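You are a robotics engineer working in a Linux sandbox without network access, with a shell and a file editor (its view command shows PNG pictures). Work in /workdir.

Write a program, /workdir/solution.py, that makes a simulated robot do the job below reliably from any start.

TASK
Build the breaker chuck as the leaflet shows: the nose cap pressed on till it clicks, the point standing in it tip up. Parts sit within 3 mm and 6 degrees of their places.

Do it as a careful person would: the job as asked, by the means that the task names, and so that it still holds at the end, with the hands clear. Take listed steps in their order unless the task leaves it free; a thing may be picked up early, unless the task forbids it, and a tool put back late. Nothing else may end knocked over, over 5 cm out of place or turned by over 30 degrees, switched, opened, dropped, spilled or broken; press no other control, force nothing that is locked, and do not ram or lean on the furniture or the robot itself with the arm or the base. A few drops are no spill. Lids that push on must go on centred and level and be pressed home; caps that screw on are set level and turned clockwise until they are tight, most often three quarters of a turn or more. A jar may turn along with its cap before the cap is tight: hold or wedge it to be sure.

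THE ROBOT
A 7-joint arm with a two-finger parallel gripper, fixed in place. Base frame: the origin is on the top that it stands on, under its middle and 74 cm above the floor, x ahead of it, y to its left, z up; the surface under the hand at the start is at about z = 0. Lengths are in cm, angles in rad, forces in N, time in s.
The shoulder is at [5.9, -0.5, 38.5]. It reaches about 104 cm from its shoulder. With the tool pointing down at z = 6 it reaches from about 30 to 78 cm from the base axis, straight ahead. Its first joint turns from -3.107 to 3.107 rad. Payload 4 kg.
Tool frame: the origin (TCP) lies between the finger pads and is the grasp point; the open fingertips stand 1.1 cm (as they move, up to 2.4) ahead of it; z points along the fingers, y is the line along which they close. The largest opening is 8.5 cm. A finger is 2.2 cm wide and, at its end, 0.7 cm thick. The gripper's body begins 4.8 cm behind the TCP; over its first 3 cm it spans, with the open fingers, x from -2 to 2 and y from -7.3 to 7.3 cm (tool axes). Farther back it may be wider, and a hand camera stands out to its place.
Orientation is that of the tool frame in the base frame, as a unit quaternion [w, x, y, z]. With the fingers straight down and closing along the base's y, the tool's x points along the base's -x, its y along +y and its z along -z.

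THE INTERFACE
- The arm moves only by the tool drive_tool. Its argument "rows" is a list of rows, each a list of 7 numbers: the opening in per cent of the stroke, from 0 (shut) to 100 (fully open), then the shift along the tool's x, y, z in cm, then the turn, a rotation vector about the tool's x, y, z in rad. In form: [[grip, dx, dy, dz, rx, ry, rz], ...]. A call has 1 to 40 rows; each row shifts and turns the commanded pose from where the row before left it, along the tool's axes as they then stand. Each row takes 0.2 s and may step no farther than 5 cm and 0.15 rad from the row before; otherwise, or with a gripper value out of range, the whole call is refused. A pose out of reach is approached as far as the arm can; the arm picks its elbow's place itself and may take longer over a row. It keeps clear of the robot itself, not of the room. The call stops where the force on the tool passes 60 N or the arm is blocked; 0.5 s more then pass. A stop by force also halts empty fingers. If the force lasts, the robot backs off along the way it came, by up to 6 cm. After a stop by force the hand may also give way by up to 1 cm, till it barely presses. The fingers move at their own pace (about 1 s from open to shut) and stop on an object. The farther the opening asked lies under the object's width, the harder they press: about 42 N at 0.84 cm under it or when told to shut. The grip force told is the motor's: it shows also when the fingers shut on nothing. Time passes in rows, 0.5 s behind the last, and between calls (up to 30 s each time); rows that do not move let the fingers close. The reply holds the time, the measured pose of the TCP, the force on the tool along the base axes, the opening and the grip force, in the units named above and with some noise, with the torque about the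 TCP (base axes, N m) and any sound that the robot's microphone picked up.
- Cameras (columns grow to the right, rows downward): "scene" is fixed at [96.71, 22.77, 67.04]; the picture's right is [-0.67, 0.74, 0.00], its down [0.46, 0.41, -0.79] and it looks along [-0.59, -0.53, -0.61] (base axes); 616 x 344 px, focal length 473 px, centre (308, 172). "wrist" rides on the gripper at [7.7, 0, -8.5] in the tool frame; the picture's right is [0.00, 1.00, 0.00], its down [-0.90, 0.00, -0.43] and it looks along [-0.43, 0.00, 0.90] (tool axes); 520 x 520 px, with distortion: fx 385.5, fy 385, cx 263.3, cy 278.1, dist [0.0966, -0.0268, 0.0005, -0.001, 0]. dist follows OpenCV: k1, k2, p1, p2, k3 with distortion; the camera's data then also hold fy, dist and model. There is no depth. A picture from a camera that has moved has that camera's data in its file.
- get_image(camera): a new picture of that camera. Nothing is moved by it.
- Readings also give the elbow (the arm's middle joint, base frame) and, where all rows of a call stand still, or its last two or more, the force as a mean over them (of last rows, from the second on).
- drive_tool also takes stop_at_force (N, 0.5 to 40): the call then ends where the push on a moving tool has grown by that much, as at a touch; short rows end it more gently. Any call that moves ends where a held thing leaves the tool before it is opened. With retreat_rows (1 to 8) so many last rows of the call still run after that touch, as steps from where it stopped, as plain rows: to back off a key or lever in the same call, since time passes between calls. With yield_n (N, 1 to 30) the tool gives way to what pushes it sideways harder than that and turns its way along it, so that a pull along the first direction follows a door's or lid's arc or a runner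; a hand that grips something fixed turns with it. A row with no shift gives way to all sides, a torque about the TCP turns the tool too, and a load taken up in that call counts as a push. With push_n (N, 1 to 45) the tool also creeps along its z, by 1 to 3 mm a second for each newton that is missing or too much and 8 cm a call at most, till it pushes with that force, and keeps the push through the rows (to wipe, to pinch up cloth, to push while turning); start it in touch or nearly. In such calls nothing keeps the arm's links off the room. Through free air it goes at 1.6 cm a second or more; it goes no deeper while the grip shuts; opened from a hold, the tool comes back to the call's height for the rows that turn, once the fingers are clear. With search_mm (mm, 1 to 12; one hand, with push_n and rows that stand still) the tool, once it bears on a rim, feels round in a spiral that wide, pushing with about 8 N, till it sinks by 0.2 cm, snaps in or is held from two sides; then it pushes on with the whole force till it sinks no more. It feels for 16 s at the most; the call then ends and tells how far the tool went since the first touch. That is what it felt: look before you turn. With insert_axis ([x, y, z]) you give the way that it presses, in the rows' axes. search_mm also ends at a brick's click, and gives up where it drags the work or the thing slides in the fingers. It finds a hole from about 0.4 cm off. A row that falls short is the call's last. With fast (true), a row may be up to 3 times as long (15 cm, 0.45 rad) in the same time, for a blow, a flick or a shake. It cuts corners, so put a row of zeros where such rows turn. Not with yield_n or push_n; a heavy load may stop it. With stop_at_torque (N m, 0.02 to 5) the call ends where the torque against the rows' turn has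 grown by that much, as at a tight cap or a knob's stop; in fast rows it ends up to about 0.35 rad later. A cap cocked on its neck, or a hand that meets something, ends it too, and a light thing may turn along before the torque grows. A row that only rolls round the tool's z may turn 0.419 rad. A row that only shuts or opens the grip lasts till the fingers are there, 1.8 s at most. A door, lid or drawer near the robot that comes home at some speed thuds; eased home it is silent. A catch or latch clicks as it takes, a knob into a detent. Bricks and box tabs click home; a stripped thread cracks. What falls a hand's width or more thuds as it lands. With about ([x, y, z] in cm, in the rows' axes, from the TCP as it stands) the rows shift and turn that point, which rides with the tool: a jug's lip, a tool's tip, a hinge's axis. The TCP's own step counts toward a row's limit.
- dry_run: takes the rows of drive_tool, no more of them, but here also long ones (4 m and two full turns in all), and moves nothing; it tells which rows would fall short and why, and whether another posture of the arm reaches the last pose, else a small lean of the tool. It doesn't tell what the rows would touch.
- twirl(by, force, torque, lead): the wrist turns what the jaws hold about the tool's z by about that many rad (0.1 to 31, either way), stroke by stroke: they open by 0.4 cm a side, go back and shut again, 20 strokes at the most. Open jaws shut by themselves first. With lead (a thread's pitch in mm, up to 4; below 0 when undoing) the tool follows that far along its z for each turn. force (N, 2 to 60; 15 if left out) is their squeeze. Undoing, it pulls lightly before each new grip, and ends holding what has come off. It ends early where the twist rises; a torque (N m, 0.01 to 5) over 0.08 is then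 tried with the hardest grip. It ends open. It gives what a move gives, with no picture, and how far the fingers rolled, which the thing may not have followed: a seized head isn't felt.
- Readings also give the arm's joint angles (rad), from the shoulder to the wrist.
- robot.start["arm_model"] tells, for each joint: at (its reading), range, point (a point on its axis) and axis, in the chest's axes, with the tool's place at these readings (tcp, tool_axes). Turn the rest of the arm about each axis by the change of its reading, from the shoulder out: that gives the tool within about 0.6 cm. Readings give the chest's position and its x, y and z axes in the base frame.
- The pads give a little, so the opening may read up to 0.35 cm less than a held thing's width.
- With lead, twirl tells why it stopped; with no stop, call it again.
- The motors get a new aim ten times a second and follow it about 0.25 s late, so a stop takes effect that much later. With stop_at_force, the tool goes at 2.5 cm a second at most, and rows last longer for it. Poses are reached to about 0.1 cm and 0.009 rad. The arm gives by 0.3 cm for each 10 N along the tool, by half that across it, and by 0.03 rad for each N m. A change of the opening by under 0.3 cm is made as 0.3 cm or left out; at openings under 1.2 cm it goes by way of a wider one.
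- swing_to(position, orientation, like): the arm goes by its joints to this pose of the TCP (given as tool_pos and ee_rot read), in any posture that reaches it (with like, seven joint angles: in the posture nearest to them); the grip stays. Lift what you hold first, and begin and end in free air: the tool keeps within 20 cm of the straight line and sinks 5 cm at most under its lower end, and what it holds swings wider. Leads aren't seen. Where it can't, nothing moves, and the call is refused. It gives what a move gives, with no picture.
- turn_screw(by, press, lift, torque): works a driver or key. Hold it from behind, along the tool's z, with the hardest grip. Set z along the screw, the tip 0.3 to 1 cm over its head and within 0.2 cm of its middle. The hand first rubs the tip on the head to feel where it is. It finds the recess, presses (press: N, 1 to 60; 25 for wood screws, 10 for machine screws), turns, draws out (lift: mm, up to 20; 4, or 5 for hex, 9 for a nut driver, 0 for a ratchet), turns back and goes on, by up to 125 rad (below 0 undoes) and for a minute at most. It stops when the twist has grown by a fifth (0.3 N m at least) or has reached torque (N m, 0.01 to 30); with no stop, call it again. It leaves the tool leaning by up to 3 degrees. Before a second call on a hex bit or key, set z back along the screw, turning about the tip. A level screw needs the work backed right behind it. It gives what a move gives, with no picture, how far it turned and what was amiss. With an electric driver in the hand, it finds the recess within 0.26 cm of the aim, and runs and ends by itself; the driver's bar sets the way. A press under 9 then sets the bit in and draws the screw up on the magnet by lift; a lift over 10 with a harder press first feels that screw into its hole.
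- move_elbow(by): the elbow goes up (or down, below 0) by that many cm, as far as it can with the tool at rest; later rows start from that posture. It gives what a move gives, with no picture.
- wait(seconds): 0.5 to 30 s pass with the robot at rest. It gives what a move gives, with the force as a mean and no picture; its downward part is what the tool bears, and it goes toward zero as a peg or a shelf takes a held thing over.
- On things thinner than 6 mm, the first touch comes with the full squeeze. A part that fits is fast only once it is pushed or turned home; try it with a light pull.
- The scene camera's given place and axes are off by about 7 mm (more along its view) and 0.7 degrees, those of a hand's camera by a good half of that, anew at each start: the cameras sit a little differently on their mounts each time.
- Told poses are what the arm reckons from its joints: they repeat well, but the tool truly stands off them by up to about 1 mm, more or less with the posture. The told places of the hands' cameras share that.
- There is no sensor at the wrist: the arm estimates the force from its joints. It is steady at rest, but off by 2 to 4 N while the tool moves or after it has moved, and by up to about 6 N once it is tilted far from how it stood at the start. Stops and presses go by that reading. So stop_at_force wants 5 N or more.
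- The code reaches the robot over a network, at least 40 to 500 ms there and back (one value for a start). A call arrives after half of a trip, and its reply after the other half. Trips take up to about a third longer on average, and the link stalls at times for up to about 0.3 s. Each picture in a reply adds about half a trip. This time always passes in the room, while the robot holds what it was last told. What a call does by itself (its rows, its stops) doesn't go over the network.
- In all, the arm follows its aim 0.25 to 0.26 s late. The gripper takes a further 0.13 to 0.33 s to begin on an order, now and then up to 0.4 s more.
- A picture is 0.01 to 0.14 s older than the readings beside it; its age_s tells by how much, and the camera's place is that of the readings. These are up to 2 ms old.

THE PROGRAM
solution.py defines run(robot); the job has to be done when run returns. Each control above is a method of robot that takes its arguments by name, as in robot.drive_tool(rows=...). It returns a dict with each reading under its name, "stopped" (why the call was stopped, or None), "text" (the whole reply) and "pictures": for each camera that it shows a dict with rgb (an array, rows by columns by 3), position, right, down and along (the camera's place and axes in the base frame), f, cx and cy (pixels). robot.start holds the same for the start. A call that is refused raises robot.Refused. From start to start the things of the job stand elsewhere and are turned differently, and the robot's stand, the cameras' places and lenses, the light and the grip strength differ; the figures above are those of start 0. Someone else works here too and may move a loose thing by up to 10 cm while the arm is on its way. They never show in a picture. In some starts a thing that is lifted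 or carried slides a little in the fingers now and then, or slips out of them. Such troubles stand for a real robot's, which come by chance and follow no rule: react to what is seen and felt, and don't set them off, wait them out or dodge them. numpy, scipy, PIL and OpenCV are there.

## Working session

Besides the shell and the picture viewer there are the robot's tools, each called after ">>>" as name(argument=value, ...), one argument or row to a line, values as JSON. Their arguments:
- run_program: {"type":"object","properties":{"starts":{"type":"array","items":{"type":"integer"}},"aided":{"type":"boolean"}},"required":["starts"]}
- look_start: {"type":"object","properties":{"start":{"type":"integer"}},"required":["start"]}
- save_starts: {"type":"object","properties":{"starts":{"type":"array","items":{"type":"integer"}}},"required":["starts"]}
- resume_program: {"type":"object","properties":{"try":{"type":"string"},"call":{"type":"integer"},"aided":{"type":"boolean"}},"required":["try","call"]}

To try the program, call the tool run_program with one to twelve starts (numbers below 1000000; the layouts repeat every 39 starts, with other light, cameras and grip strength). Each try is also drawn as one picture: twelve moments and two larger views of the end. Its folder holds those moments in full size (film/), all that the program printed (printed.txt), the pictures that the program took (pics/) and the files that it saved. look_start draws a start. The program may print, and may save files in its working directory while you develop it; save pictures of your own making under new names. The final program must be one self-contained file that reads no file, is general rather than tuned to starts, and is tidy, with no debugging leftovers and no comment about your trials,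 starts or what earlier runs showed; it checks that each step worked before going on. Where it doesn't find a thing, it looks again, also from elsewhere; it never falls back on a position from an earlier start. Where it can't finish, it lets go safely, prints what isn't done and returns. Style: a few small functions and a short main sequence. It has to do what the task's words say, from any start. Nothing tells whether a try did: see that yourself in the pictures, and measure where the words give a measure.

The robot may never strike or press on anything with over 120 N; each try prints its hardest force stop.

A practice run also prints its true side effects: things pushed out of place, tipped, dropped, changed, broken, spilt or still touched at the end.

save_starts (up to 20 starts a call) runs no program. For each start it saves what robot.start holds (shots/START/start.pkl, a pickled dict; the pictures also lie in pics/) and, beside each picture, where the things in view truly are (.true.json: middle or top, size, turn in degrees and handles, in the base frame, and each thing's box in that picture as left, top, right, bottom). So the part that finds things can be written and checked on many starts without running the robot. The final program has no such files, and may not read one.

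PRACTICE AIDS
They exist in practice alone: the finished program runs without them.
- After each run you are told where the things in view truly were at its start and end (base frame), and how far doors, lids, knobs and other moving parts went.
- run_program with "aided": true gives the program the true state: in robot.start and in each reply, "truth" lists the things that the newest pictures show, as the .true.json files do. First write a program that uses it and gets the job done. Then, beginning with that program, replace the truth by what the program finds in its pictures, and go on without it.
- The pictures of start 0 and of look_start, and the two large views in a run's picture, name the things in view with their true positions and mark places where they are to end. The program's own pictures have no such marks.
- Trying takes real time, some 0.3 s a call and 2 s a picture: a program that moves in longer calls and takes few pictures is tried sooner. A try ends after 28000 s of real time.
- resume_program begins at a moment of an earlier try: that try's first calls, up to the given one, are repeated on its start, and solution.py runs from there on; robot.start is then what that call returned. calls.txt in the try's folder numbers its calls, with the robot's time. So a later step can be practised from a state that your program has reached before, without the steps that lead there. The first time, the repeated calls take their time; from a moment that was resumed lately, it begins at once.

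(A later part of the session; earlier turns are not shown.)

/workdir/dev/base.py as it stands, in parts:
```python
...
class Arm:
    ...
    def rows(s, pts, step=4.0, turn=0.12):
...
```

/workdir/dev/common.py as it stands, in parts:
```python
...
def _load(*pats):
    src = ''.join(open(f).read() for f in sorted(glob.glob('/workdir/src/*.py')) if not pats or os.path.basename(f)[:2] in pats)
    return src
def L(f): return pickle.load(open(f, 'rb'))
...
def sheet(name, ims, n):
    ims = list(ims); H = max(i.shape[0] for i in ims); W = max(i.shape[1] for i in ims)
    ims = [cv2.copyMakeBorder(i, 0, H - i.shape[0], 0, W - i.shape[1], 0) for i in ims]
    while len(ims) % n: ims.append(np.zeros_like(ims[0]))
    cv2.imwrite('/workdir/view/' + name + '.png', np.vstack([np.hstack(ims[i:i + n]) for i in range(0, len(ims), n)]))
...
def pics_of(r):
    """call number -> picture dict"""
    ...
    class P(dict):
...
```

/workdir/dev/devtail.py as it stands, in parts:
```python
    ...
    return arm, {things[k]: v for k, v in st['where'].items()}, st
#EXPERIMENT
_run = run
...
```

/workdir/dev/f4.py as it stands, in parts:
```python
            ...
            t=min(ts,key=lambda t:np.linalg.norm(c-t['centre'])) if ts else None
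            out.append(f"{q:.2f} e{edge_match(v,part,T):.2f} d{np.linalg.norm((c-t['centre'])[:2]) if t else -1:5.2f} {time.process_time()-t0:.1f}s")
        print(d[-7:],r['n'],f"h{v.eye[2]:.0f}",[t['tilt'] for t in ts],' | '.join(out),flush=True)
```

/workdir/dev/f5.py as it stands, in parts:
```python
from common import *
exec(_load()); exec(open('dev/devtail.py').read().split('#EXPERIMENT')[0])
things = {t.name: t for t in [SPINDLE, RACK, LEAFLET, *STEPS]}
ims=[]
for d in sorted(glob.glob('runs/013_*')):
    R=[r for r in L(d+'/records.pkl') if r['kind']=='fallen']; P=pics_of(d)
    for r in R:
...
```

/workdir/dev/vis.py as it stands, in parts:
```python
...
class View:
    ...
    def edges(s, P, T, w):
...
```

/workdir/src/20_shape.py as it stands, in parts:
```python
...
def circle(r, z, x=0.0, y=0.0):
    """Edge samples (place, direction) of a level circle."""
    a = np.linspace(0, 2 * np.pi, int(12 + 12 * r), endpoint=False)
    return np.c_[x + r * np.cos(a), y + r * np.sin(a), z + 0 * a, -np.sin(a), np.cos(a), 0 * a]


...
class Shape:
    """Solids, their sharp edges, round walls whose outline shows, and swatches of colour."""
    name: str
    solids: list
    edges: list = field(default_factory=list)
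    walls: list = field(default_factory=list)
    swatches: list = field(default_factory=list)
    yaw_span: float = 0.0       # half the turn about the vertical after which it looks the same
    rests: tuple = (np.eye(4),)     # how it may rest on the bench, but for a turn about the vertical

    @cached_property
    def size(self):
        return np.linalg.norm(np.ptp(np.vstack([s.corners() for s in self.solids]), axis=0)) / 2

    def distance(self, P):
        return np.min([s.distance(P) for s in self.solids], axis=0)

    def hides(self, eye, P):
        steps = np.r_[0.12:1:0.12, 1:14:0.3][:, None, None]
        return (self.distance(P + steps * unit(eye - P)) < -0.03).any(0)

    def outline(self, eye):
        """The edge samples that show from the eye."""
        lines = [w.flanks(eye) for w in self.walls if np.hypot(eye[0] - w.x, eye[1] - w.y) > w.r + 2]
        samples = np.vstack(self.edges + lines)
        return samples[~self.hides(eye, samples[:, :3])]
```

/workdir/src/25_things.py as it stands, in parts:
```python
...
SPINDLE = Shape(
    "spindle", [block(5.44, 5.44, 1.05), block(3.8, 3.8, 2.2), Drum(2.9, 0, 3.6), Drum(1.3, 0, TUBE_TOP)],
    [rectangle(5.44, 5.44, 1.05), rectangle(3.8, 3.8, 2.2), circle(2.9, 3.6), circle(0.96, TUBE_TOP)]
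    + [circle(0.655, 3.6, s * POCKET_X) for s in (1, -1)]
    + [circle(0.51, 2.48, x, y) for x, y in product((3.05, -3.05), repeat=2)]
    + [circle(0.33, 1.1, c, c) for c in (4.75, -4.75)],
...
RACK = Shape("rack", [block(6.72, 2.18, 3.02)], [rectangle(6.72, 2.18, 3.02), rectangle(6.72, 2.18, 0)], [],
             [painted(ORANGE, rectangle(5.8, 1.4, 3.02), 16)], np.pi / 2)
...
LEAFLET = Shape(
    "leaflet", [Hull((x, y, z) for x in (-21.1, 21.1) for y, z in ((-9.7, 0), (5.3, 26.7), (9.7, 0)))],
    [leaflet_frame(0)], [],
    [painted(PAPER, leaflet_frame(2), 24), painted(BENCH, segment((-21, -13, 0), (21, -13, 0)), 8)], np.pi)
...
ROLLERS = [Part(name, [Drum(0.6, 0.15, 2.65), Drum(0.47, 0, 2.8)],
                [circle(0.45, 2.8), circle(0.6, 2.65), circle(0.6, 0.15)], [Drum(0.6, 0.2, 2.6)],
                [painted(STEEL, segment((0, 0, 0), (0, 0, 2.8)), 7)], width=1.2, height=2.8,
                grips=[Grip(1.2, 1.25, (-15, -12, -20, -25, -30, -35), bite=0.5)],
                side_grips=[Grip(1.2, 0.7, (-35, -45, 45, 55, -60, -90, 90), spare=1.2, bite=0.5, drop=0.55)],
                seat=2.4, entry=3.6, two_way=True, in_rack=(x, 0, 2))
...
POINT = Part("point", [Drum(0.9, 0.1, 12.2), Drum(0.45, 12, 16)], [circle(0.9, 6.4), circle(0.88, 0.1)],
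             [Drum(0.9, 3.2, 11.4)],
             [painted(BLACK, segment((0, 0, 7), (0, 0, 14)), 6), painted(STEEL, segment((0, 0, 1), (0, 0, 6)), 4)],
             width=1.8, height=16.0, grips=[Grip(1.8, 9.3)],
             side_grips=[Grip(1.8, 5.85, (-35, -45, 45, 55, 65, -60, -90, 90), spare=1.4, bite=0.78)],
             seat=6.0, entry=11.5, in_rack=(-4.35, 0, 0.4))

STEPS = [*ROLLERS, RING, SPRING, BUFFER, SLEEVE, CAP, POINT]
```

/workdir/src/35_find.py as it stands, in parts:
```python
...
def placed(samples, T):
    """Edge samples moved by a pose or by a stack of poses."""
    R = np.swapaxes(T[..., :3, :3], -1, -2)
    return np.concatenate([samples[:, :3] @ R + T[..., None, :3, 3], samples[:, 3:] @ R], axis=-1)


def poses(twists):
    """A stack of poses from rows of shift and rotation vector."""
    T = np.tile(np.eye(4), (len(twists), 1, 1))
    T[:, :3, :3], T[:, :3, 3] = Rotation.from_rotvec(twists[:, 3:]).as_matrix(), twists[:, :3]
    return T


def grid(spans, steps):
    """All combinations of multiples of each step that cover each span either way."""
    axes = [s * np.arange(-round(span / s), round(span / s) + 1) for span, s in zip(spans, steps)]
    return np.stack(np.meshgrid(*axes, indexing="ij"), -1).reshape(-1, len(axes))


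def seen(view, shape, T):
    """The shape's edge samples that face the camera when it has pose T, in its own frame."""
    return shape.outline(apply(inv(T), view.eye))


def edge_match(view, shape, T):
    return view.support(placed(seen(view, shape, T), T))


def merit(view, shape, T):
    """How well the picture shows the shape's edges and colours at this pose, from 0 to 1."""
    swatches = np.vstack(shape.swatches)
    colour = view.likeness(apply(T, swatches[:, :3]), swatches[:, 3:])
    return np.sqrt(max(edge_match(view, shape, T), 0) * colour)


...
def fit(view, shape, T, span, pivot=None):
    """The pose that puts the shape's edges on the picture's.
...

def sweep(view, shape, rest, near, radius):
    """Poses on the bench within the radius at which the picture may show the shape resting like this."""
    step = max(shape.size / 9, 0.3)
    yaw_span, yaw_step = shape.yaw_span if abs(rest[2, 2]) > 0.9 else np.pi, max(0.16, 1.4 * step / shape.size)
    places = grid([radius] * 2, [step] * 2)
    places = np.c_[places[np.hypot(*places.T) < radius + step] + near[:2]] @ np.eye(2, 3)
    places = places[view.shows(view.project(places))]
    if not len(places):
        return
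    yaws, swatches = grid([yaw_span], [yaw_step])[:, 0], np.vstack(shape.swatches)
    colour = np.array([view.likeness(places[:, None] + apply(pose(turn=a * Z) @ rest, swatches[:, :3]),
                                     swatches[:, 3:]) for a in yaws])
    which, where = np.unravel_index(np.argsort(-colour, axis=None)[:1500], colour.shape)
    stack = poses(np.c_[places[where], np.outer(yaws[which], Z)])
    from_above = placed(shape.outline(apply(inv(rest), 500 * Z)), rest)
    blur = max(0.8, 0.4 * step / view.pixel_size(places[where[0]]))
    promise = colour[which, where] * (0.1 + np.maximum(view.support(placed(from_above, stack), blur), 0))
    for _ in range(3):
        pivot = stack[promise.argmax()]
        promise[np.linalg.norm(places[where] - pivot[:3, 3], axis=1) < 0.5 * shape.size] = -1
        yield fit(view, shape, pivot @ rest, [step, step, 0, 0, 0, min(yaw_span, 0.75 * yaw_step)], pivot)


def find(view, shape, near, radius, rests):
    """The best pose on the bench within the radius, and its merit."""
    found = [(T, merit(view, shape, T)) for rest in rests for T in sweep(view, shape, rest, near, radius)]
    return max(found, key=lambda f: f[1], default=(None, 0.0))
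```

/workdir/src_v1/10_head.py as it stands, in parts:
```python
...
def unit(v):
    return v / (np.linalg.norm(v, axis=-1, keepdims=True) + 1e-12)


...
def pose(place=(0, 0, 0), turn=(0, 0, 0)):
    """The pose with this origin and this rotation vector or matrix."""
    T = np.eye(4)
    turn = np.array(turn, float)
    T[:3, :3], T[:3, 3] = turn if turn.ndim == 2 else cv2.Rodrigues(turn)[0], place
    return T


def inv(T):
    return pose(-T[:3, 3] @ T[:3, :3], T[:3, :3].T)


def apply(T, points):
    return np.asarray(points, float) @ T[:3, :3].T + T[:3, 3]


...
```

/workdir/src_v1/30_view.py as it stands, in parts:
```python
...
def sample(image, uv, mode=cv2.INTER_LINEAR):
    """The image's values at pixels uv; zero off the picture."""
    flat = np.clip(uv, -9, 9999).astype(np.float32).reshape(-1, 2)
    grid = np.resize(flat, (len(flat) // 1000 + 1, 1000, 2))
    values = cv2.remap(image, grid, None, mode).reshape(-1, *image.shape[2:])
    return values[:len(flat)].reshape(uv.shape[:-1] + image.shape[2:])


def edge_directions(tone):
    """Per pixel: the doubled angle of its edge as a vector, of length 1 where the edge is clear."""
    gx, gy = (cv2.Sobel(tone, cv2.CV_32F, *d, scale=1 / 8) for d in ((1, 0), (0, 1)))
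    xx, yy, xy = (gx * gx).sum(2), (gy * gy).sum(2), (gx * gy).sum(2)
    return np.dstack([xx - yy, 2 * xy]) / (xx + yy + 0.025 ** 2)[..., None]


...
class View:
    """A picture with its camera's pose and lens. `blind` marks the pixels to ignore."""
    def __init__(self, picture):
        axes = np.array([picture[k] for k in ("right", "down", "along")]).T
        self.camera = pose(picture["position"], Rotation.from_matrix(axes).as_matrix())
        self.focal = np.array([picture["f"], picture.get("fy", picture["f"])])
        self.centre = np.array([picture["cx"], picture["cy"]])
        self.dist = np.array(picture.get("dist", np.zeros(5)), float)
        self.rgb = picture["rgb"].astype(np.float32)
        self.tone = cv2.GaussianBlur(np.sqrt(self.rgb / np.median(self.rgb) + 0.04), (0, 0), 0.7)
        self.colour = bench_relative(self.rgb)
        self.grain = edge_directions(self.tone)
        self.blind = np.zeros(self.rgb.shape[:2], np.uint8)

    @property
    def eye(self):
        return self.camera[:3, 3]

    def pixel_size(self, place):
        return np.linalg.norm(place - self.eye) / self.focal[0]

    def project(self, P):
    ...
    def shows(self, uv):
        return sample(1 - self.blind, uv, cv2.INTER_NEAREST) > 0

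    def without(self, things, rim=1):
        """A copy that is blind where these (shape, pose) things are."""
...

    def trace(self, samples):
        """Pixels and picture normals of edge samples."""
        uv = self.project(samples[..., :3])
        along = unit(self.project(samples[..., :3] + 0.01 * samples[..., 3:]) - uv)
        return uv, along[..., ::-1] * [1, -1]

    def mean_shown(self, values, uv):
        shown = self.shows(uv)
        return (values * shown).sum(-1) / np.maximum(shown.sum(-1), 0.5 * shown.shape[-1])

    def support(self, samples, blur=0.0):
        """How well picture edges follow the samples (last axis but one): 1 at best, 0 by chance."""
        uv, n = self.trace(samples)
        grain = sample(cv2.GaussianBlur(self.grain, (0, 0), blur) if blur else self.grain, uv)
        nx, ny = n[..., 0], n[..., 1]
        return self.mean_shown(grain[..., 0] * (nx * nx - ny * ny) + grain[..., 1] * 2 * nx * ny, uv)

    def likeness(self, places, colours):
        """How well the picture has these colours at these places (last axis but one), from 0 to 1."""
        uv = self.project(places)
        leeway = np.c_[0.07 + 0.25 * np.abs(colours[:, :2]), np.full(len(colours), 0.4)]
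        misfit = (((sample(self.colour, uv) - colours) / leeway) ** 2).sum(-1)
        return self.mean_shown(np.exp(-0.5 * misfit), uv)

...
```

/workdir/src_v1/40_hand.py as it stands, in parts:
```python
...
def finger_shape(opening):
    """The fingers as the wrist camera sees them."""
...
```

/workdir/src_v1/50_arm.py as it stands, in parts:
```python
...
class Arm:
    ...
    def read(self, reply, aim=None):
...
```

View /workdir/view/a.png

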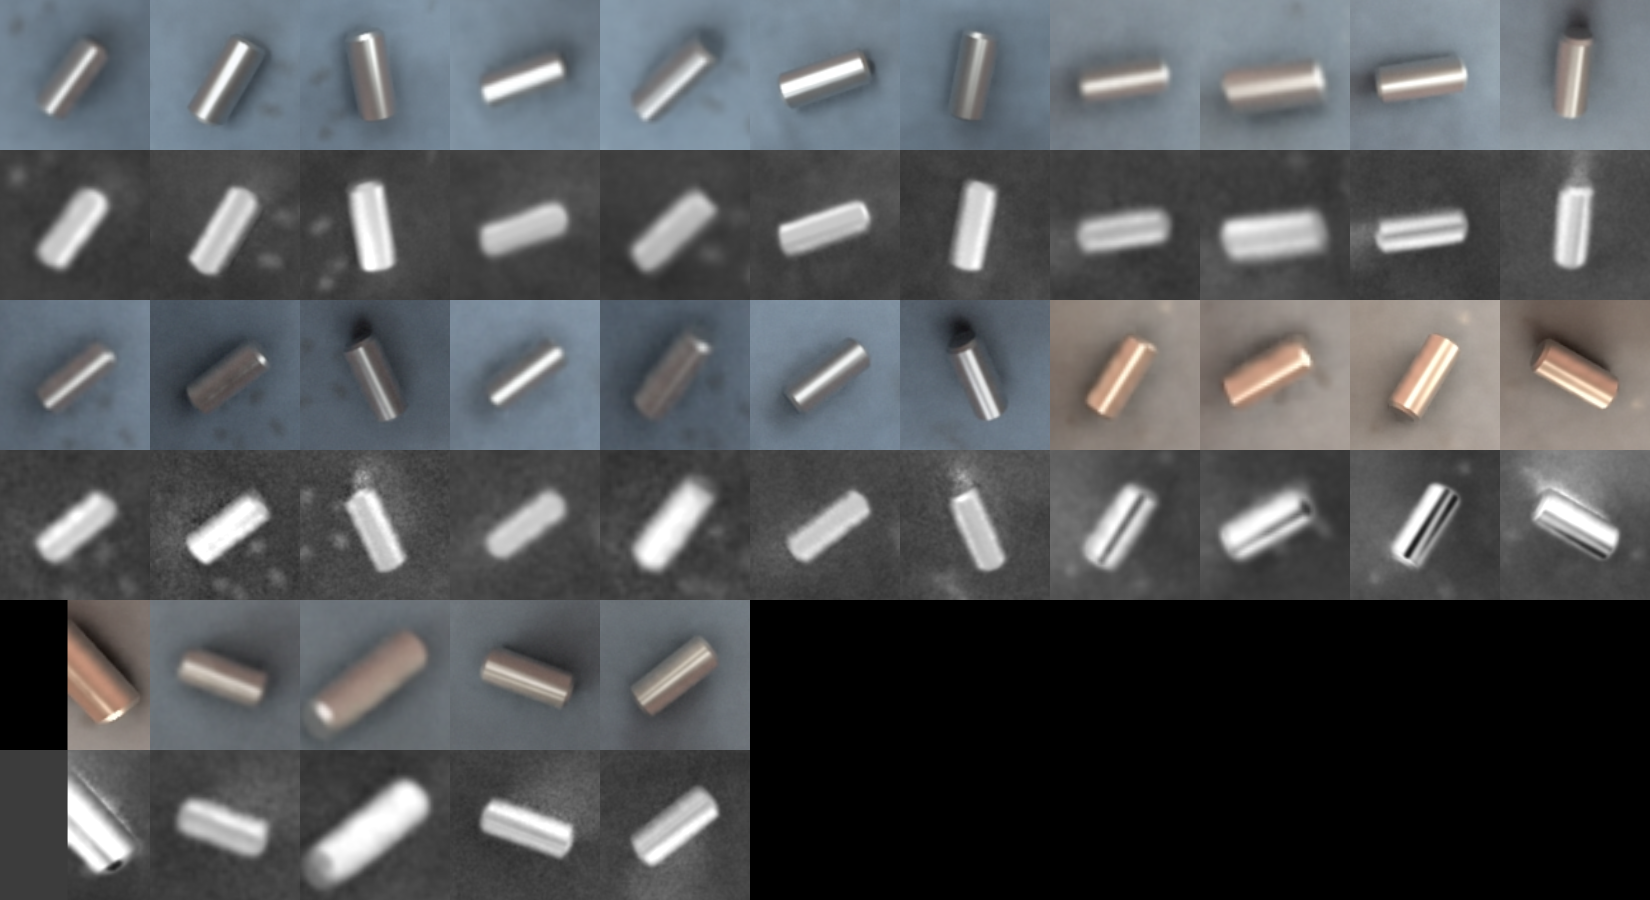

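```bash
cd /workdir && python - <<'E'
s=open('src/30_view.py').read()
s=s.replace('''    def trace(self, samples):''','''    @cached_property
    def by_hue(self):
        """A copy in which shiny steel shows as a plain patch on the bench."""
        view, glare = copy(self), np.clip((cv2.GaussianBlur(self.rgb[..., 0], (0, 0), 0.7) - 235) / 15, 0, 1)
        warmth = np.clip((self.colour[..., 0] - self.colour[..., 1]) / 0.22, 0.2, 1)
        view.tone = np.dstack([np.maximum(warmth, glare), 0.1 * self.tone[..., 1]]) * 0.4
        view.grain = edge_directions(view.tone)
        return view

    def trace(self, samples):''')
s=s.replace("    @cached_property\n    def by_hue(self):","    def by_hue(self):")
open('src/30_view.py','w').write(s)
E
sed -i 's/^        out=\[\]/        out=[]; v=v.by_hue()/' dev/f4.py
python dev/f4.py roller > /tmp/a.txt & python dev/f4.py point > /tmp/b.txt; wait; cat /tmp/a.txt /tmp/b.txt
```

```text
_start0 36 h32 [90] 0.54 e0.37 d 1.07 0.1s | 0.60 e0.45 d 0.09 0.5s
_start0 38 h17 [90] 0.30 e0.16 d 0.94 0.0s | 0.42 e0.26 d 0.22 0.2s
_start0 41 h16 [90] 0.38 e0.20 d 1.21 0.1s | 0.56 e0.37 d 0.14 0.2s
_start0 63 h32 [90, 90] 0.50 e0.33 d 0.40 0.1s | 0.64 e0.43 d 0.04 0.6s
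_start0 65 h17 [90] 0.37 e0.25 d 1.05 0.1s | 0.41 e0.27 d 0.05 0.2s
_start0 68 h16 [90] 0.47 e0.26 d 0.44 0.0s | 0.52 e0.30 d 0.14 0.2s
_start1 49 h32 [90, 90] 0.52 e0.32 d 0.58 0.1s | 0.57 e0.39 d 0.25 0.6s
_start1 51 h16 [90] 0.35 e0.20 d 0.59 0.1s | 0.45 e0.28 d 0.23 0.2s
_start1 54 h16 [90] 0.61 e0.42 d 0.39 0.1s | 0.68 e0.51 d 0.14 0.2s
start12 34 h31 [90] 0.45 e0.28 d 1.06 0.1s | 0.65 e0.44 d 0.07 0.5s
start12 36 h16 [90] 0.29 e0.22 d 1.31 0.1s | 0.04 e0.00 d 8.47 0.2s
start12 39 h16 [90] 0.36 e0.19 d 0.37 0.1s | 0.51 e0.30 d 0.25 0.2s
start12 57 h31 [90, 90] 0.47 e0.30 d 0.80 0.1s | 0.45 e0.26 d 0.03 0.5s
start12 59 h17 [90] 0.46 e0.26 d 0.73 0.1s | 0.45 e0.29 d 0.02 0.2s
start12 62 h16 [90] 0.42 e0.28 d 0.41 0.1s | 0.49 e0.42 d 0.12 0.2s
start20 46 h32 [90, 90] 0.48 e0.28 d 0.91 0.1s | 0.67 e0.50 d 0.23 0.5s
start20 48 h17 [90] 0.45 e0.33 d 0.77 0.1s | 0.49 e0.44 d 1.08 0.2s
start20 51 h16 [90, 90] 0.31 e0.20 d 0.84 0.1s | 0.51 e0.34 d 0.03 0.2s
_start6 50 h31 [90, 90] 0.66 e0.51 d 0.41 0.1s | 0.73 e0.63 d 0.32 0.7s
_start6 52 h16 [90] 0.33 e0.20 d 0.65 0.1s | 0.58 e0.42 d 0.15 0.2s
_start6 55 h16 [90] 0.37 e0.18 d 0.85 0.0s | 0.53 e0.37 d 0.05 0.2s
_start0 86 h32 [90] 0.26 e0.12 d15.09 0.0s | 0.50 e0.39 d 0.25 0.2s
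_start0 88 h16 [90] nan enan d 3.14 0.0s | 0.51 e0.32 d 0.32 0.3s
_start0 91 h16 [90] 0.23 e0.10 d 8.79 0.0s | 0.52 e0.32 d 0.12 0.2s
_start1 73 h32 [90] 0.44 e0.45 d 7.33 0.0s | 0.51 e0.40 d 0.21 0.2s
_start1 75 h17 [90] 0.24 e0.13 d 4.28 0.0s | 0.47 e0.32 d 0.36 0.2s
_start1 77 h16 [90] 0.33 e0.19 d 7.43 0.0s | 0.44 e0.42 d 6.19 0.2s
start12 79 h31 [90] 0.20 e0.09 d16.40 0.0s | 0.53 e0.46 d 0.24 0.2s
start12 81 h16 [] 0.25 e0.11 d-1.00 0.0s | 0.55 e0.42 d-1.00 0.3s
start12 84 h16 [] 0.22 e0.09 d-1.00 0.0s | 0.65 e0.47 d-1.00 0.2s
start20 69 h32 [90] 0.42 e0.59 d 7.39 0.0s | 0.50 e0.40 d 0.33 0.2s
start20 71 h17 [90] 0.28 e0.19 d 5.72 0.0s | 0.52 e0.39 d 0.25 0.2s
start20 74 h16 [90] 0.38 e0.22 d19.11 0.0s | 0.57 e0.40 d 0.56 0.2s
_start6 73 h32 [90] 0.30 e0.33 d14.52 0.0s | 0.64 e0.46 d 0.20 0.1s
_start6 75 h16 [] 0.27 e0.16 d-1.00 0.0s | 0.40 e0.58 d-1.00 0.3s
_start6 79 h16 [] 0.32 e0.13 d-1.00 0.0s | 0.37 e0.21 d-1.00 0.3s<string>:376: RuntimeWarning: invalid value encountered in scalar divide
```

```bash
cd /workdir && cat > dev/f6.py <<'E'
from common import *
exec(_load()); exec(open('dev/devtail.py').read().split('#EXPERIMENT')[0])
things = {t.name: t for t in [SPINDLE, RACK, LEAFLET, *STEPS]}
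ims=[]
for d in sorted(glob.glob('runs/013_*')):
    R=[r for r in L(d+'/records.pkl') if r['kind']=='fallen']; P=pics_of(d)
    for r in R:
        if sys.argv[1] not in r['part']: continue
        part=things[r['part']]
        v=View(P[r['n']]); v.camera=r['tool']@r['mount']; v=v.without([(finger_shape(r['width']),r['tool'])]).by_hue()
        for t in r['truth']:
            if sys.argv[1] in t['name'] and t['tilt']==90 and v.shows(v.project(np.array([t['centre']])))[0]:
                c=np.array(t['centre']); T,q=find(v,part,c,2,part.rests[1:2]); u=v.project(c); h=(.6*part.height+.6)/v.pixel_size(c); N=220
                uv=u+np.stack(np.meshgrid(np.linspace(-h,h,N),np.linspace(-h,h,N)),-1)
                b=cv2.cvtColor(np.clip(sample(v.tone,uv)[...,0]*500,0,255).astype(np.uint8),cv2.COLOR_GRAY2BGR)
                for p in (v.project(placed(seen(v,part,T),T)[:,:3])-u+h)/(2*h)*(N-1): cv2.circle(b,(int(p[0]),int(p[1])),1,(0,0,255),-1)
                cv2.putText(b,f'{q:.2f} {edge_match(v,part,T):.2f}',(4,14),0,.45,(0,255,255),1)
                ims.append(b)
print(len(ims)); sheet('a',ims[:21],7)
E
python dev/f6.py roller
```

```text
27
```

View /workdir/view/a.png

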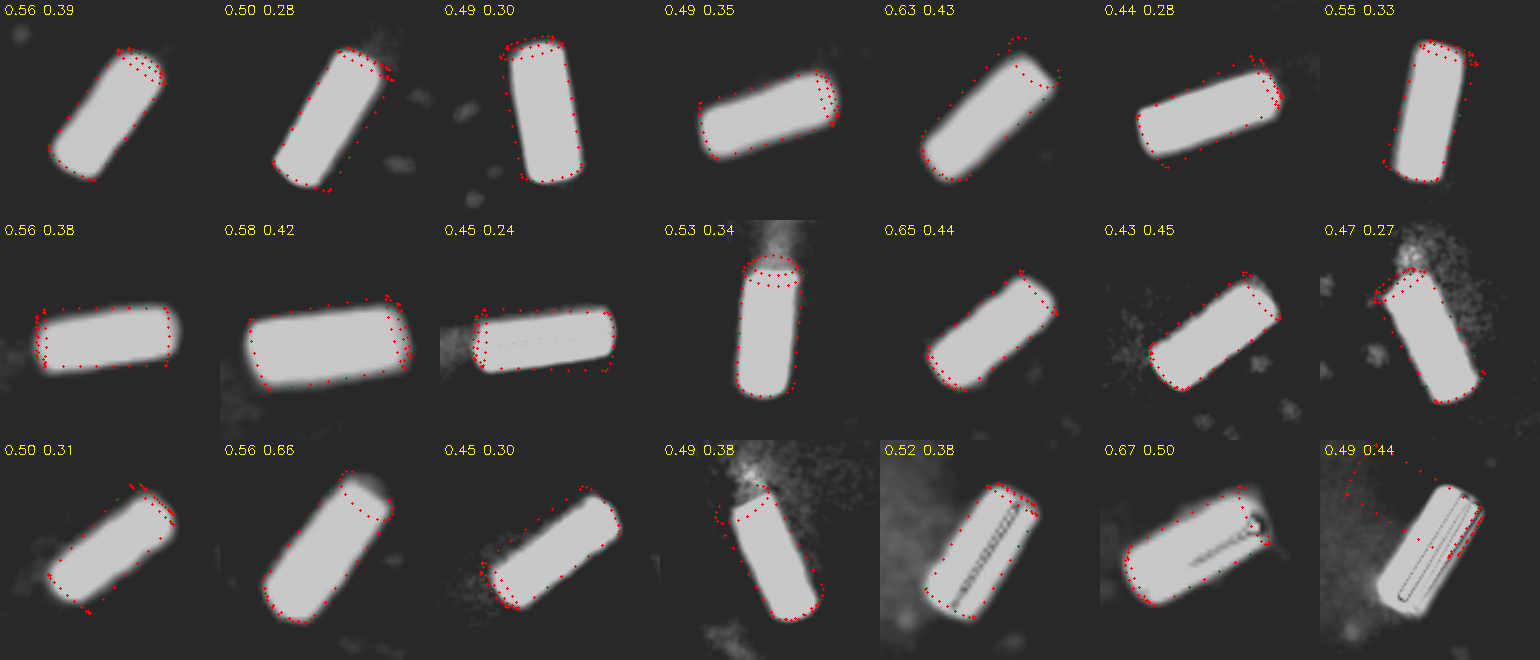

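```bash
cd /workdir && python - <<'E'
s=open('src/30_view.py').read()
i=s.index('    def by_hue'); j=s.index('    def trace')
s=s[:i]+s[j:]
s=s.replace('''        self.grain = edge_directions(self.tone)
''','''        self.grain = edge_directions(self.tone)
        warmth = (self.colour[..., 0] - self.colour[..., 1] - 0.06) / 0.16
        self.warmth = np.maximum(warmth, (self.rgb[..., 0] - 235) / 10).clip(0, 1)      # steel is 1, the bench 0
''')
open('src/30_view.py','w').write(s)
s=open('src/35_find.py').read()
i=s.index('def sweep(')
s=s[:i]+'''def find_by_edges(view, shape, rest, places, step):
    """The best of the poses near these places, by colours first and then by edges."""
    yaw_span = shape.yaw_span if abs(rest[2, 2]) > 0.9 else np.pi
    yaws, swatches = grid([yaw_span], [0.16])[:, 0], np.vstack(shape.swatches)
    colour = np.array([view.likeness(places[:, None] + apply(pose(turn=a * Z) @ rest, swatches[:, :3]),
                                     swatches[:, 3:]) for a in yaws])
    which, where = np.unravel_index(np.argsort(-colour, axis=None)[:1500], colour.shape)
    stack = poses(np.c_[places[where], np.outer(yaws[which], Z)])
    from_above = placed(shape.outline(apply(inv(rest), 500 * Z)), rest)
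    blur = max(0.8, 0.4 * step / view.pixel_size(places[where[0]]))
    promise = colour[which, where] * (0.1 + np.maximum(view.support(placed(from_above, stack), blur), 0))
    for _ in range(3):
        pivot = stack[promise.argmax()]
        promise[np.linalg.norm(places[where] - pivot[:3, 3], axis=1) < 0.5 * shape.size] = -1
        T = fit(view, shape, pivot @ rest, [step, step, 0, 0, 0, min(yaw_span, 0.12)], pivot)
        yield T, merit(view, shape, T)


def rod_match(view, rod, T):
    """How well a steel rod at each of these poses fills a patch of its own on the bench: 1 at best."""
    foot, axis = T[:, None, :3, 3], T[:, None, :3, 2]
    ray = unit(foot + rod.height / 2 * axis - view.eye)
    side, ahead = unit(np.cross(axis, ray)), unit(axis - (axis * ray).sum(-1, keepdims=True) * ray)
    bulge = 0.4 * rod.width * np.abs((axis * ray).sum(-1, keepdims=True))
    heights = np.linspace(0.15, rod.height - 0.15, 8)[:, None]
    radii = np.minimum(rod.width / 2, (rod.height - heights) / 4.5 + 9 * rod.two_way)
    spine = foot + heights * axis
    core = [spine + k * radii * side for k in (-0.75, 0, 0.75)]
    flanks = [[spine + s * (radii + gap) * side for gap in (0.1, 0.3)] for s in (1, -1)]
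    ends = [[spine[:, [i]] + s * (bulge + np.array([[0.3], [0.5]])) * ahead + k * side for k in (-0.3, 0, 0.3)]
            for i, s in ((0, -1), (-1, 1))]
    pixels = [view.project(np.concatenate(points, axis=1)) for points in (core, *flanks, *ends)]
    inside, *around = [view.mean_shown(sample(view.warmth, uv), uv) for uv in pixels]
    return inside - (np.mean(around, axis=0) + np.max(around, axis=0)) / 2


def find_by_patch(view, rod, rest, places, step):
    """The best pose of a steel rod near these places; its reflections would mislead a fit by edges."""
    def matches(options):
        return rod_match(view, rod, poses(options @ np.eye(6)[[0, 1, 5]]) @ rest)

    uv = view.project(places + apply(rest, rod.height / 2 * Z))
    places = places[np.argsort(-sample(view.warmth - cv2.blur(view.warmth, (61, 61)), uv))[:1500]]
    steps = np.array([step, step, 0.7 * rod.width / rod.height * (rest[2, 2] < 0.5)])
    options = [places + yaw * Z for yaw in (np.arange(0, 2 * np.pi, steps[2]) if steps[2] else [0])]
    options = np.array([rows[matches(rows).argmax()] for rows in options])
    for fineness in (3, 9):
        options = options[matches(options).argmax()] + grid([3] * 3, [1] * 3) * steps / fineness
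    match = matches(options)
    x, y, yaw = options[match > match.max() - 0.02].mean(0)
    yield pose([x, y, 0], yaw * Z) @ rest, match.max()


def find(view, shape, near, radius, rests):
    """The best pose on the bench within the radius, and its merit."""
    step, way = (shape.width / 4, find_by_patch) if shape in RODS else (max(shape.size / 9, 0.25), find_by_edges)
    places = grid([radius] * 2, [step] * 2)
    places = np.c_[places[np.hypot(*places.T) < radius + step] + near[:2]] @ np.eye(2, 3)
    places = places[view.shows(view.project(places))]
    found = [option for rest in rests if len(places) for option in way(view, shape, rest, places, step)]
    return max(found, key=lambda option: option[1], default=(None, 0.0))
'''
open('src/35_find.py','w').write(s)
s=open('src/25_things.py').read()
s=s.replace("STEPS = [*ROLLERS","RODS = [*ROLLERS, POINT]\nSTEPS = [*ROLLERS")
open('src/25_things.py','w').write(s)
E
sed -i 's/; v=v.by_hue()//; s/ e{edge_match(v,part,T):.2f} / y{(heading(T[:3,2])\/DEG-(t["yaw"] if t else 0))%360:.0f} /' dev/f4.py; sed -i 's/t\["yaw"\]/t['"'yaw'"']/' dev/f4.py
python dev/f4.py roller > /tmp/a.txt & python dev/f4.py point > /tmp/b.txt; wait; cat /tmp/a.txt /tmp/b.txt
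```

```text
_start0 36 h32 [90] 0.76 y126 d 0.84 0.0s | 0.92 y91 d 0.11 0.2s
_start0 38 h17 [90] 0.53 y151 d 0.69 0.0s | 0.81 y270 d 0.16 0.2s
_start0 41 h16 [90] 0.75 y151 d 0.92 0.0s | 0.97 y270 d 0.15 0.2s
_start0 63 h32 [90, 90] 0.77 y356 d 0.93 0.0s | 0.85 y271 d 0.13 0.2s
_start0 65 h17 [90] 0.74 y356 d 1.02 0.0s | 0.90 y270 d 0.06 0.2s
_start0 68 h16 [90] 0.66 y356 d 0.83 0.0s | 0.89 y271 d 0.11 0.2s
_start1 49 h32 [90, 90] 0.57 y157 d 1.02 0.0s | 0.97 y348 d23.62 0.2s
_start1 51 h16 [90] 0.45 y336 d 0.32 0.0s | 0.81 y270 d 0.26 0.2s
_start1 54 h16 [90] 0.75 y336 d 0.68 0.0s | 0.80 y92 d 0.06 0.2s
start12 34 h31 [90] 0.73 y305 d 0.95 0.0s | 0.92 y270 d 0.09 0.2s
start12 36 h16 [90] 0.61 y305 d 1.00 0.0s | 0.97 y269 d 0.17 0.2s
start12 39 h16 [90] 0.64 y305 d 0.80 0.0s | 0.84 y270 d 0.08 0.2s
start12 57 h31 [90, 90] 0.60 y305 d 0.24 0.0s | 0.94 y269 d 0.09 0.2s
start12 59 h17 [90] 0.52 y143 d 0.77 0.0s | 0.79 y90 d 0.11 0.2s
start12 62 h16 [90] 0.55 y143 d 0.29 0.0s | 0.70 y97 d 0.26 0.2s
start20 46 h32 [90, 90] 0.49 y106 d22.24 0.0s | 0.85 y88 d 0.24 0.2s
start20 48 h17 [90] 0.45 y106 d 1.00 0.0s | 0.91 y89 d 0.04 0.2s
start20 51 h16 [90, 90] 0.53 y133 d 0.43 0.0s | 0.85 y90 d 0.10 0.2s
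_start6 50 h31 [90, 90] 0.84 y142 d 0.69 0.0s | 0.97 y89 d 0.17 0.2s
_start6 52 h16 [90] 0.47 y21 d 0.44 0.0s | 0.95 y92 d 0.14 0.2s
_start6 55 h16 [90] 0.41 y21 d 0.75 0.0s | 0.94 y271 d 0.13 0.2s
_start0 86 h32 [90] 0.61 y76 d 3.83 0.0s | 0.74 y265 d32.89 0.7s
_start0 88 h16 [90] 0.17 y76 d 8.87 0.0s | 0.70 y91 d 1.00 0.8s
_start0 91 h16 [90] 0.25 y76 d12.33 0.0s | 0.81 y91 d 0.14 0.7s
_start1 73 h32 [90] 0.40 y314 d 7.64 0.0s | 0.53 y270 d 0.54 0.7s
_start1 75 h17 [90] 0.37 y314 d 4.25 0.0s | 0.70 y272 d 0.16 0.7s
_start1 77 h16 [90] 0.30 y314 d 9.47 0.0s | 0.69 y272 d 0.64 0.8s
start12 79 h31 [90] 0.69 y105 d 4.21 0.0s | 0.42 y122 d20.63 0.8s
start12 81 h16 [] 0.37 y0 d-1.00 0.0s | 0.64 y180 d-1.00 0.8s
start12 84 h16 [] 0.32 y0 d-1.00 0.0s | 0.69 y345 d-1.00 0.8s
start20 69 h32 [90] 0.55 y1 d 7.80 0.0s | 0.44 y313 d 8.46 0.8s
start20 71 h17 [90] 0.37 y1 d 3.77 0.0s | 0.76 y271 d 0.15 0.8s
start20 74 h16 [90] 0.48 y1 d 9.37 0.0s | 0.78 y187 d 2.99 0.7s
_start6 73 h32 [90] 0.35 y59 d10.68 0.0s | 0.69 y240 d12.04 0.7s
_start6 75 h16 [] 0.41 y0 d-1.00 0.0s | 0.87 y185 d-1.00 0.7s
_start6 79 h16 [] 0.55 y0 d-1.00 0.0s | 0.71 y189 d-1.00 0.6s
```

```bash
cd /workdir && cat > dev/f6.py <<'E'
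from common import *
exec(_load()); exec(open('dev/devtail.py').read().split('#EXPERIMENT')[0])
things = {t.name: t for t in [SPINDLE, RACK, LEAFLET, *STEPS]}
ims=[]
for d in sorted(glob.glob('runs/013_*')):
    R=[r for r in L(d+'/records.pkl') if r['kind']=='fallen']; P=pics_of(d)
    for r in R:
        if not (sys.argv[1] in r['part'] or d[-7:]=='_start1' and r['n']==49): continue
        part=things[r['part']]
        v=View(P[r['n']]); v.camera=r['tool']@r['mount']; v=v.without([(finger_shape(r['width']),r['tool'])]+[(things[k],T) for k,T in r['where'].items() if k!=part.name])
        T,q=find(v,part,v.eye,45,part.rests[1:2])
        b=cv2.cvtColor((v.warmth*200).astype(np.uint8),cv2.COLOR_GRAY2BGR); b[v.blind>0,0]=120
        p=v.project(apply(T,[[0,0,0],[0,0,part.height]])).astype(int); cv2.arrowedLine(b,tuple(map(int,p[0])),tuple(map(int,p[1])),(0,0,255),2)
        b=cv2.resize(b,(300,300),interpolation=cv2.INTER_AREA)
        cv2.putText(b,f'{d[-7:]} {r["n"]} {q:.2f}',(4,14),0,.45,(0,255,255),1)
        ims.append(b)
print(len(ims)); sheet('a',ims[:21],6)
E
python dev/f6.py point
```

```text
16
```

View /workdir/view/a.png

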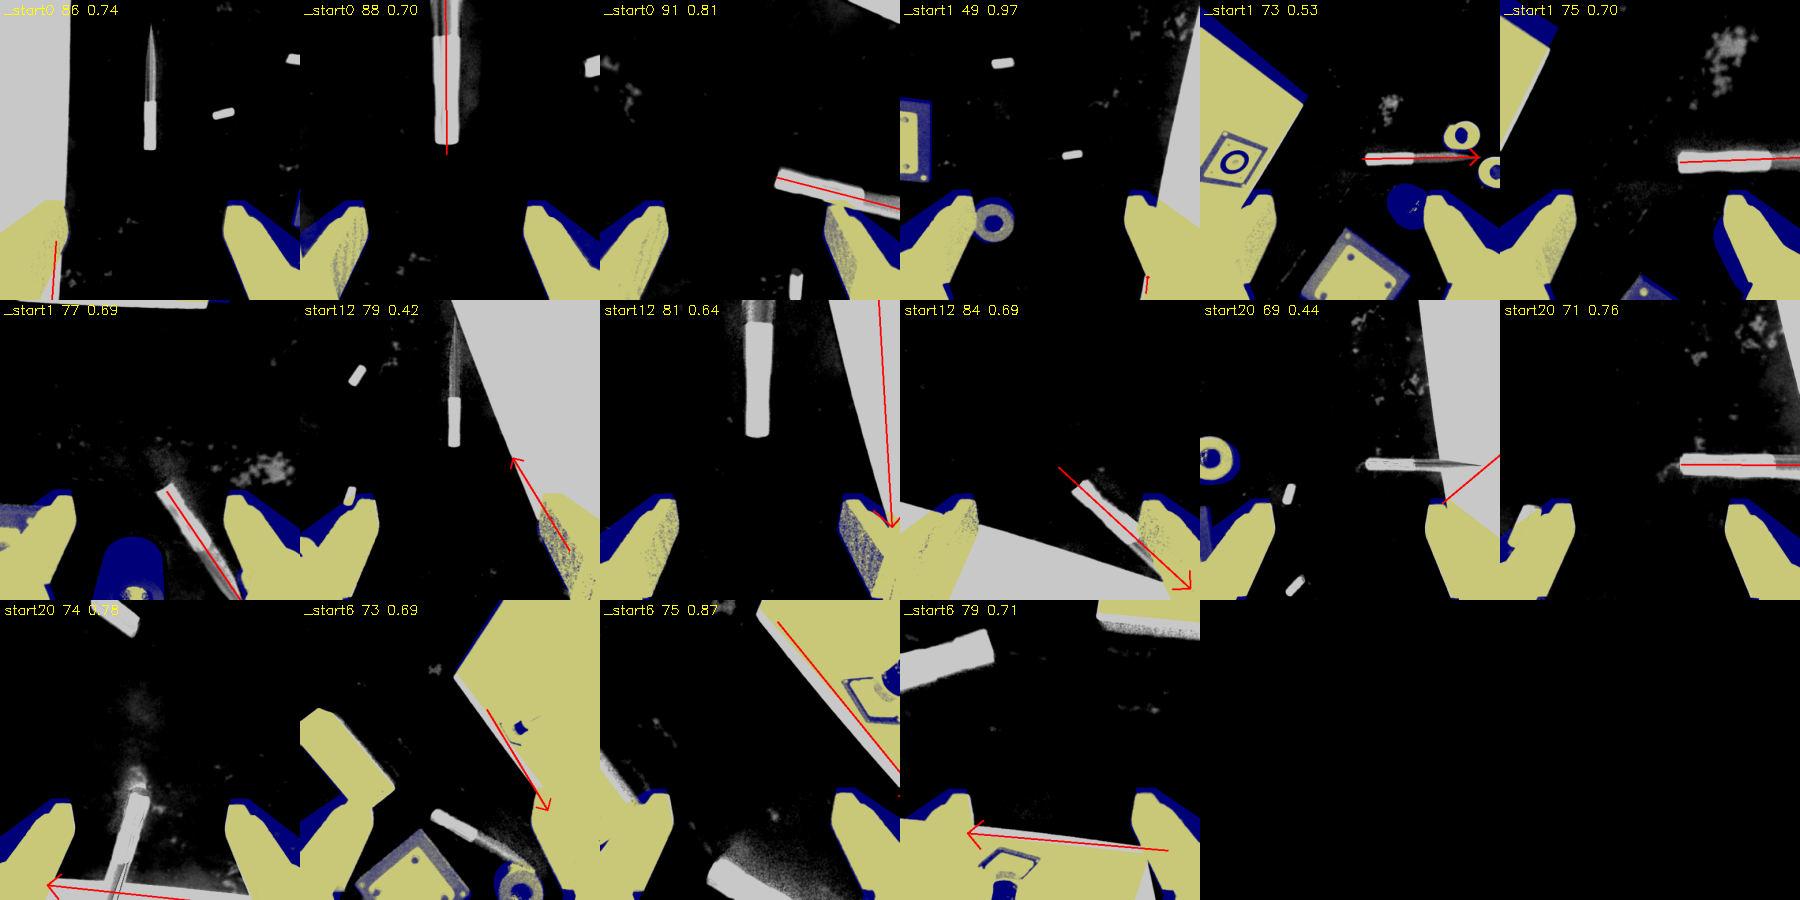

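```bash
cd /workdir && python - <<'E'
s=open('src/35_find.py').read()
i=s.index('def rod_match(')
s=s[:i]+'''def patch_match(view, roller, T):
    """How well a roller at each of these poses fills a steel patch of its own on the bench: 1 at best."""
    foot, axis = T[:, None, :3, 3], T[:, None, :3, 2]
    side = unit(np.cross(axis, foot - view.eye))
    ahead = unit(np.cross(foot - view.eye, side))
    bulge = 0.5 * np.linalg.norm(np.cross(axis, ahead), axis=-1, keepdims=True)
    spine = foot + np.linspace(0.15, roller.height - 0.15, 6)[:, None] * axis
    core = [spine + k * side for k in (-0.45, 0, 0.45)]
    rim = [spine[:, 1:5] + k * side for k in (-0.9, -0.7, 0.7, 0.9)]
    rim += [spine[:, [end]] + sign * (bulge + gap) * ahead + k * side
            for end, sign in ((0, -1), (-1, 1)) for gap in (0.3, 0.5) for k in (-0.3, -0.1, 0.1, 0.3)]
    core, rim = (view.project(np.concatenate(points, axis=1)) for points in (core, rim))
    return view.mean_shown(sample(view.warmth, core), core) - sample(1 - view.warmth, rim).mean(-1) * -1 - 1


def find_by_patch(view, roller, rest, places, step):
    """The best pose of a roller near these places; its reflections would mislead a fit by edges."""
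    def matches(options):
        return patch_match(view, roller, poses(options @ np.eye(6)[[0, 1, 5]]) @ rest)

    uv = view.project(places + apply(rest, roller.height / 2 * Z))
    places = places[np.argsort(-sample(view.warmth - cv2.blur(view.warmth, (61, 61)), uv))[:1500]]
    turn = 0.3 * (rest[2, 2] < 0.5)
    options = np.vstack([places + yaw * Z for yaw in np.unique(turn * np.arange(11))])
    for fineness in (3, 9):
        options = options[matches(options).argmax()] + grid([3] * 3, [1] * 3) * [step, step, turn] / fineness
    match = matches(options)
    x, y, yaw = options[match > match.max() - 0.02].mean(0)
    yield pose([x, y, 0], yaw * Z) @ rest, match.max()


def find(view, shape, near, radius, rests):
    """The best pose on the bench within the radius, and its merit."""
    step, way = max(shape.size / 9, 0.3), find_by_patch if shape in ROLLERS else find_by_edges
    places = grid([radius] * 2, [step] * 2)
    places = np.c_[places[np.hypot(*places.T) < radius + step] + near[:2]] @ np.eye(2, 3)
    places = places[view.shows(view.project(places))]
    found = [option for rest in rests if len(places) for option in way(view, shape, rest, places, step)]
    return max(found, key=lambda option: option[1], default=(None, 0.0))
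'''
s=s.replace("- sample(1 - view.warmth, rim).mean(-1) * -1 - 1","+ sample(1 - view.warmth, rim).mean(-1) - 1")
open('src/35_find.py','w').write(s)
s=open('src/25_things.py').read()
s=s.replace("RODS = [*ROLLERS, POINT]\n","")
open('src/25_things.py','w').write(s)
E
(python dev/f4.py roller; python dev/f4.py spring;  python dev/f4.py cap) > /tmp/a.txt & (python dev/f4.py 'locking ring'; python dev/f4.py sleeve) > /tmp/b.txt; wait; cat /tmp/a.txt /tmp/b.txt | sed 's/ y[0-9]* / /g'
```

```text
_start0 36 h32 [90] 0.84 d 0.80 0.0s | 0.91 d 0.12 0.1s
_start0 38 h17 [90] 0.73 d 0.80 0.0s | 0.80 d 0.14 0.1s
_start0 41 h16 [90] 0.79 d 0.76 0.0s | 0.96 d 0.14 0.1s
_start0 63 h32 [90, 90] 0.86 d 0.92 0.0s | 0.83 d 0.12 0.1s
_start0 65 h17 [90] 0.83 d 1.00 0.0s | 0.89 d 0.07 0.1s
_start0 68 h16 [90] 0.79 d 0.77 0.0s | 0.87 d 0.11 0.1s
_start1 49 h32 [90, 90] 0.74 d 0.68 0.0s | 0.88 d 0.21 0.1s
_start1 51 h16 [90] 0.64 d 1.00 0.0s | 0.83 d 0.25 0.1s
_start1 54 h16 [90] 0.85 d 0.54 0.0s | 0.88 d 0.09 0.1s
start12 34 h31 [90] 0.82 d 0.94 0.0s | 0.90 d 0.09 0.1s
start12 36 h16 [90] 0.65 d 0.34 0.0s | 0.97 d 0.18 0.1s
start12 39 h16 [90] 0.72 d 0.85 0.0s | 0.90 d 0.23 0.1s
start12 57 h31 [90, 90] 0.74 d 0.79 0.0s | 0.94 d 0.06 0.1s
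start12 59 h17 [90] 0.70 d 0.85 0.0s | 0.81 d 0.13 0.1s
start12 62 h16 [90] 0.67 d 0.28 0.0s | 0.78 d 0.20 0.1s
start20 46 h32 [90, 90] 0.70 d 0.85 0.0s | 0.93 d 0.26 0.1s
start20 48 h17 [90] 0.67 d 1.03 0.0s | 0.94 d 0.05 0.1s
start20 51 h16 [90, 90] 0.58 d 1.41 0.0s | 0.78 d 0.04 0.1s
_start6 50 h31 [90, 90] 0.90 d 0.68 0.0s | 0.96 d 0.16 0.1s
_start6 52 h16 [90] 0.72 d 0.97 0.0s | 0.96 d 0.15 0.1s
_start6 55 h16 [90] 0.74 d 0.69 0.0s | 0.96 d 0.13 0.1s
_start0 188 h32 [] 0.29 d-1.00 0.1s | 0.44 d-1.00 1.3s
_start0 190 h16 [] 0.28 d-1.00 0.1s | 0.30 d-1.00 0.4s
_start0 193 h16 [] 0.18 d-1.00 0.1s | 0.30 d-1.00 0.4s
_start1 174 h32 [90] 0.24 d24.33 0.1s | 0.52 d 1.63 1.1s
_start1 176 h17 [90] 0.25 d 1.49 0.1s | 0.53 d 1.18 0.4s
_start1 179 h16 [90] 0.36 d 0.21 0.1s | 0.41 d 0.81 0.4s
start12 183 h31 [0] 0.64 d 0.07 0.1s | 0.84 d 7.51 0.8s
start12 185 h16 [0] 0.59 d 0.15 0.1s | 0.63 d 7.77 0.4s
start12 188 h16 [0] 0.79 d 0.19 0.1s | 0.62 d 9.84 0.3s
_start6 153 h31 [0] 0.69 d 0.09 0.1s | 0.47 d16.75 1.1s
_start6 155 h16 [0] 0.71 d 0.03 0.1s | 0.39 d 0.85 0.4s
_start6 158 h16 [0] 0.68 d 0.12 0.1s | 0.36 d 0.35 0.4s
_start0 159 h32 [53] 0.45 d 0.42 0.1s | 0.47 d 4.49 0.8s | 0.39 d 0.19 0.1s
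_start0 161 h17 [53] 0.33 d 3.66 0.1s | 0.29 d14.60 0.4s | 0.26 d 4.20 0.1s
_start0 164 h16 [53] 0.37 d 0.39 0.1s | 0.45 d 4.65 0.3s | 0.41 d 0.25 0.1s
_start1 149 h32 [90] 0.38 d 0.70 0.1s | 0.71 d 0.18 1.2s | 0.33 d 7.14 0.1s
_start1 151 h17 [] 0.30 d-1.00 0.1s | 0.37 d-1.00 0.4s | 0.20 d-1.00 0.1s
_start1 154 h16 [] 0.34 d-1.00 0.1s | 0.42 d-1.00 0.5s | 0.29 d-1.00 0.1s
start12 156 h32 [180] 0.63 d 0.27 0.1s | 0.46 d 2.38 1.0s | 0.67 d 0.03 0.1s
start12 158 h16 [180] 0.55 d 0.27 0.1s | 0.43 d 1.34 0.4s | 0.65 d 0.04 0.1s
start12 161 h16 [180] 0.52 d 0.23 0.1s | 0.51 d 0.56 0.3s | 0.59 d 0.07 0.1s
start20 147 h32 [0] 0.69 d 0.04 0.1s | 0.35 d 2.06 0.7s | 0.54 d 0.39 0.1s
start20 149 h17 [] 0.39 d-1.00 0.1s | 0.46 d-1.00 0.3s | 0.38 d-1.00 0.1s
start20 151 h16 [0] 0.68 d 0.16 0.1s | 0.50 d 2.59 0.3s | 0.42 d 0.46 0.1s
_start6 126 h32 [0] 0.72 d 0.11 0.1s | 0.38 d 1.74 1.0s | 0.65 d 0.25 0.1s
_start6 128 h16 [] 0.37 d-1.00 0.1s | 0.45 d-1.00 0.4s | 0.41 d-1.00 0.1s
_start6 131 h16 [0] 0.62 d 0.13 0.1s | 0.46 d 1.53 0.4s | 0.36 d 1.14 0.1s
_start1 99 h32 [180] 0.71 d 0.51 0.1s | 0.52 d24.18 0.4s | 0.74 d 0.10 0.1s
_start1 101 h17 [180] 0.41 d 0.47 0.1s | 0.36 d 2.50 0.2s | 0.48 d 0.08 0.1s
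_start1 103 h16 [180] 0.41 d 0.60 0.1s | 0.53 d 4.42 0.2s | 0.62 d 0.12 0.1s
start12 104 h32 [180] 0.68 d 0.07 0.1s | 0.45 d12.01 0.5s | 0.73 d 0.10 0.1s
start12 106 h16 [180] 0.51 d 0.38 0.1s | 0.42 d 3.74 0.3s | 0.75 d 0.10 0.1s
start12 109 h16 [180] 0.35 d 1.16 0.1s | 0.42 d 3.73 0.3s | 0.57 d 0.09 0.1s
start20 94 h32 [180] 0.74 d 0.45 0.1s | 0.51 d13.26 0.6s | 0.81 d 0.11 0.1s
start20 96 h17 [180] 0.49 d 0.06 0.1s | 0.41 d 3.11 0.3s | 0.72 d 0.11 0.1s
start20 99 h16 [180] 0.23 d 5.86 0.1s | 0.41 d 4.14 0.3s | 0.30 d 1.49 0.1s
_start0 130 h32 [180] 0.47 d 0.43 0.1s | 0.40 d 0.23 0.5s | 0.62 d 0.15 0.1s
_start0 132 h17 [180] 0.31 d 0.05 0.1s | 0.38 d 0.57 0.2s | 0.73 d 0.11 0.1s
_start0 135 h16 [] 0.29 d-1.00 0.1s | 0.56 d-1.00 0.3s | 0.47 d-1.00 0.1s
_start1 122 h32 [180] 0.33 d 0.11 0.1s | 0.43 d 0.38 0.5s | 0.54 d 0.03 0.1s
_start1 124 h17 [180] 0.33 d 0.47 0.1s | 0.39 d 0.71 0.2s | 0.45 d 0.16 0.1s
_start1 127 h16 [180] 0.34 d 0.41 0.1s | 0.32 d 1.31 0.3s | 0.52 d 0.08 0.1s
start12 133 h32 [180] 0.40 d 0.12 0.1s | 0.43 d 0.22 0.5s | 0.47 d 0.59 0.1s
start12 135 h16 [180] 0.35 d 0.27 0.1s | 0.34 d 0.76 0.3s | 0.50 d 0.08 0.1s
start12 138 h16 [180] 0.32 d 2.59 0.1s | 0.41 d 1.63 0.3s | 0.48 d 0.11 0.1s
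start20 121 h32 [180] 0.48 d 0.70 0.1s | 0.46 d 0.13 0.4s | 0.51 d 0.07 0.1s
start20 123 h17 [180] 0.39 d 0.65 0.1s | 0.36 d 0.50 0.3s | 0.51 d 0.12 0.1s
start20 125 h16 [180] 0.24 d 9.11 0.1s | 0.40 d 0.56 0.3s | 0.51 d 0.02 0.1s
```

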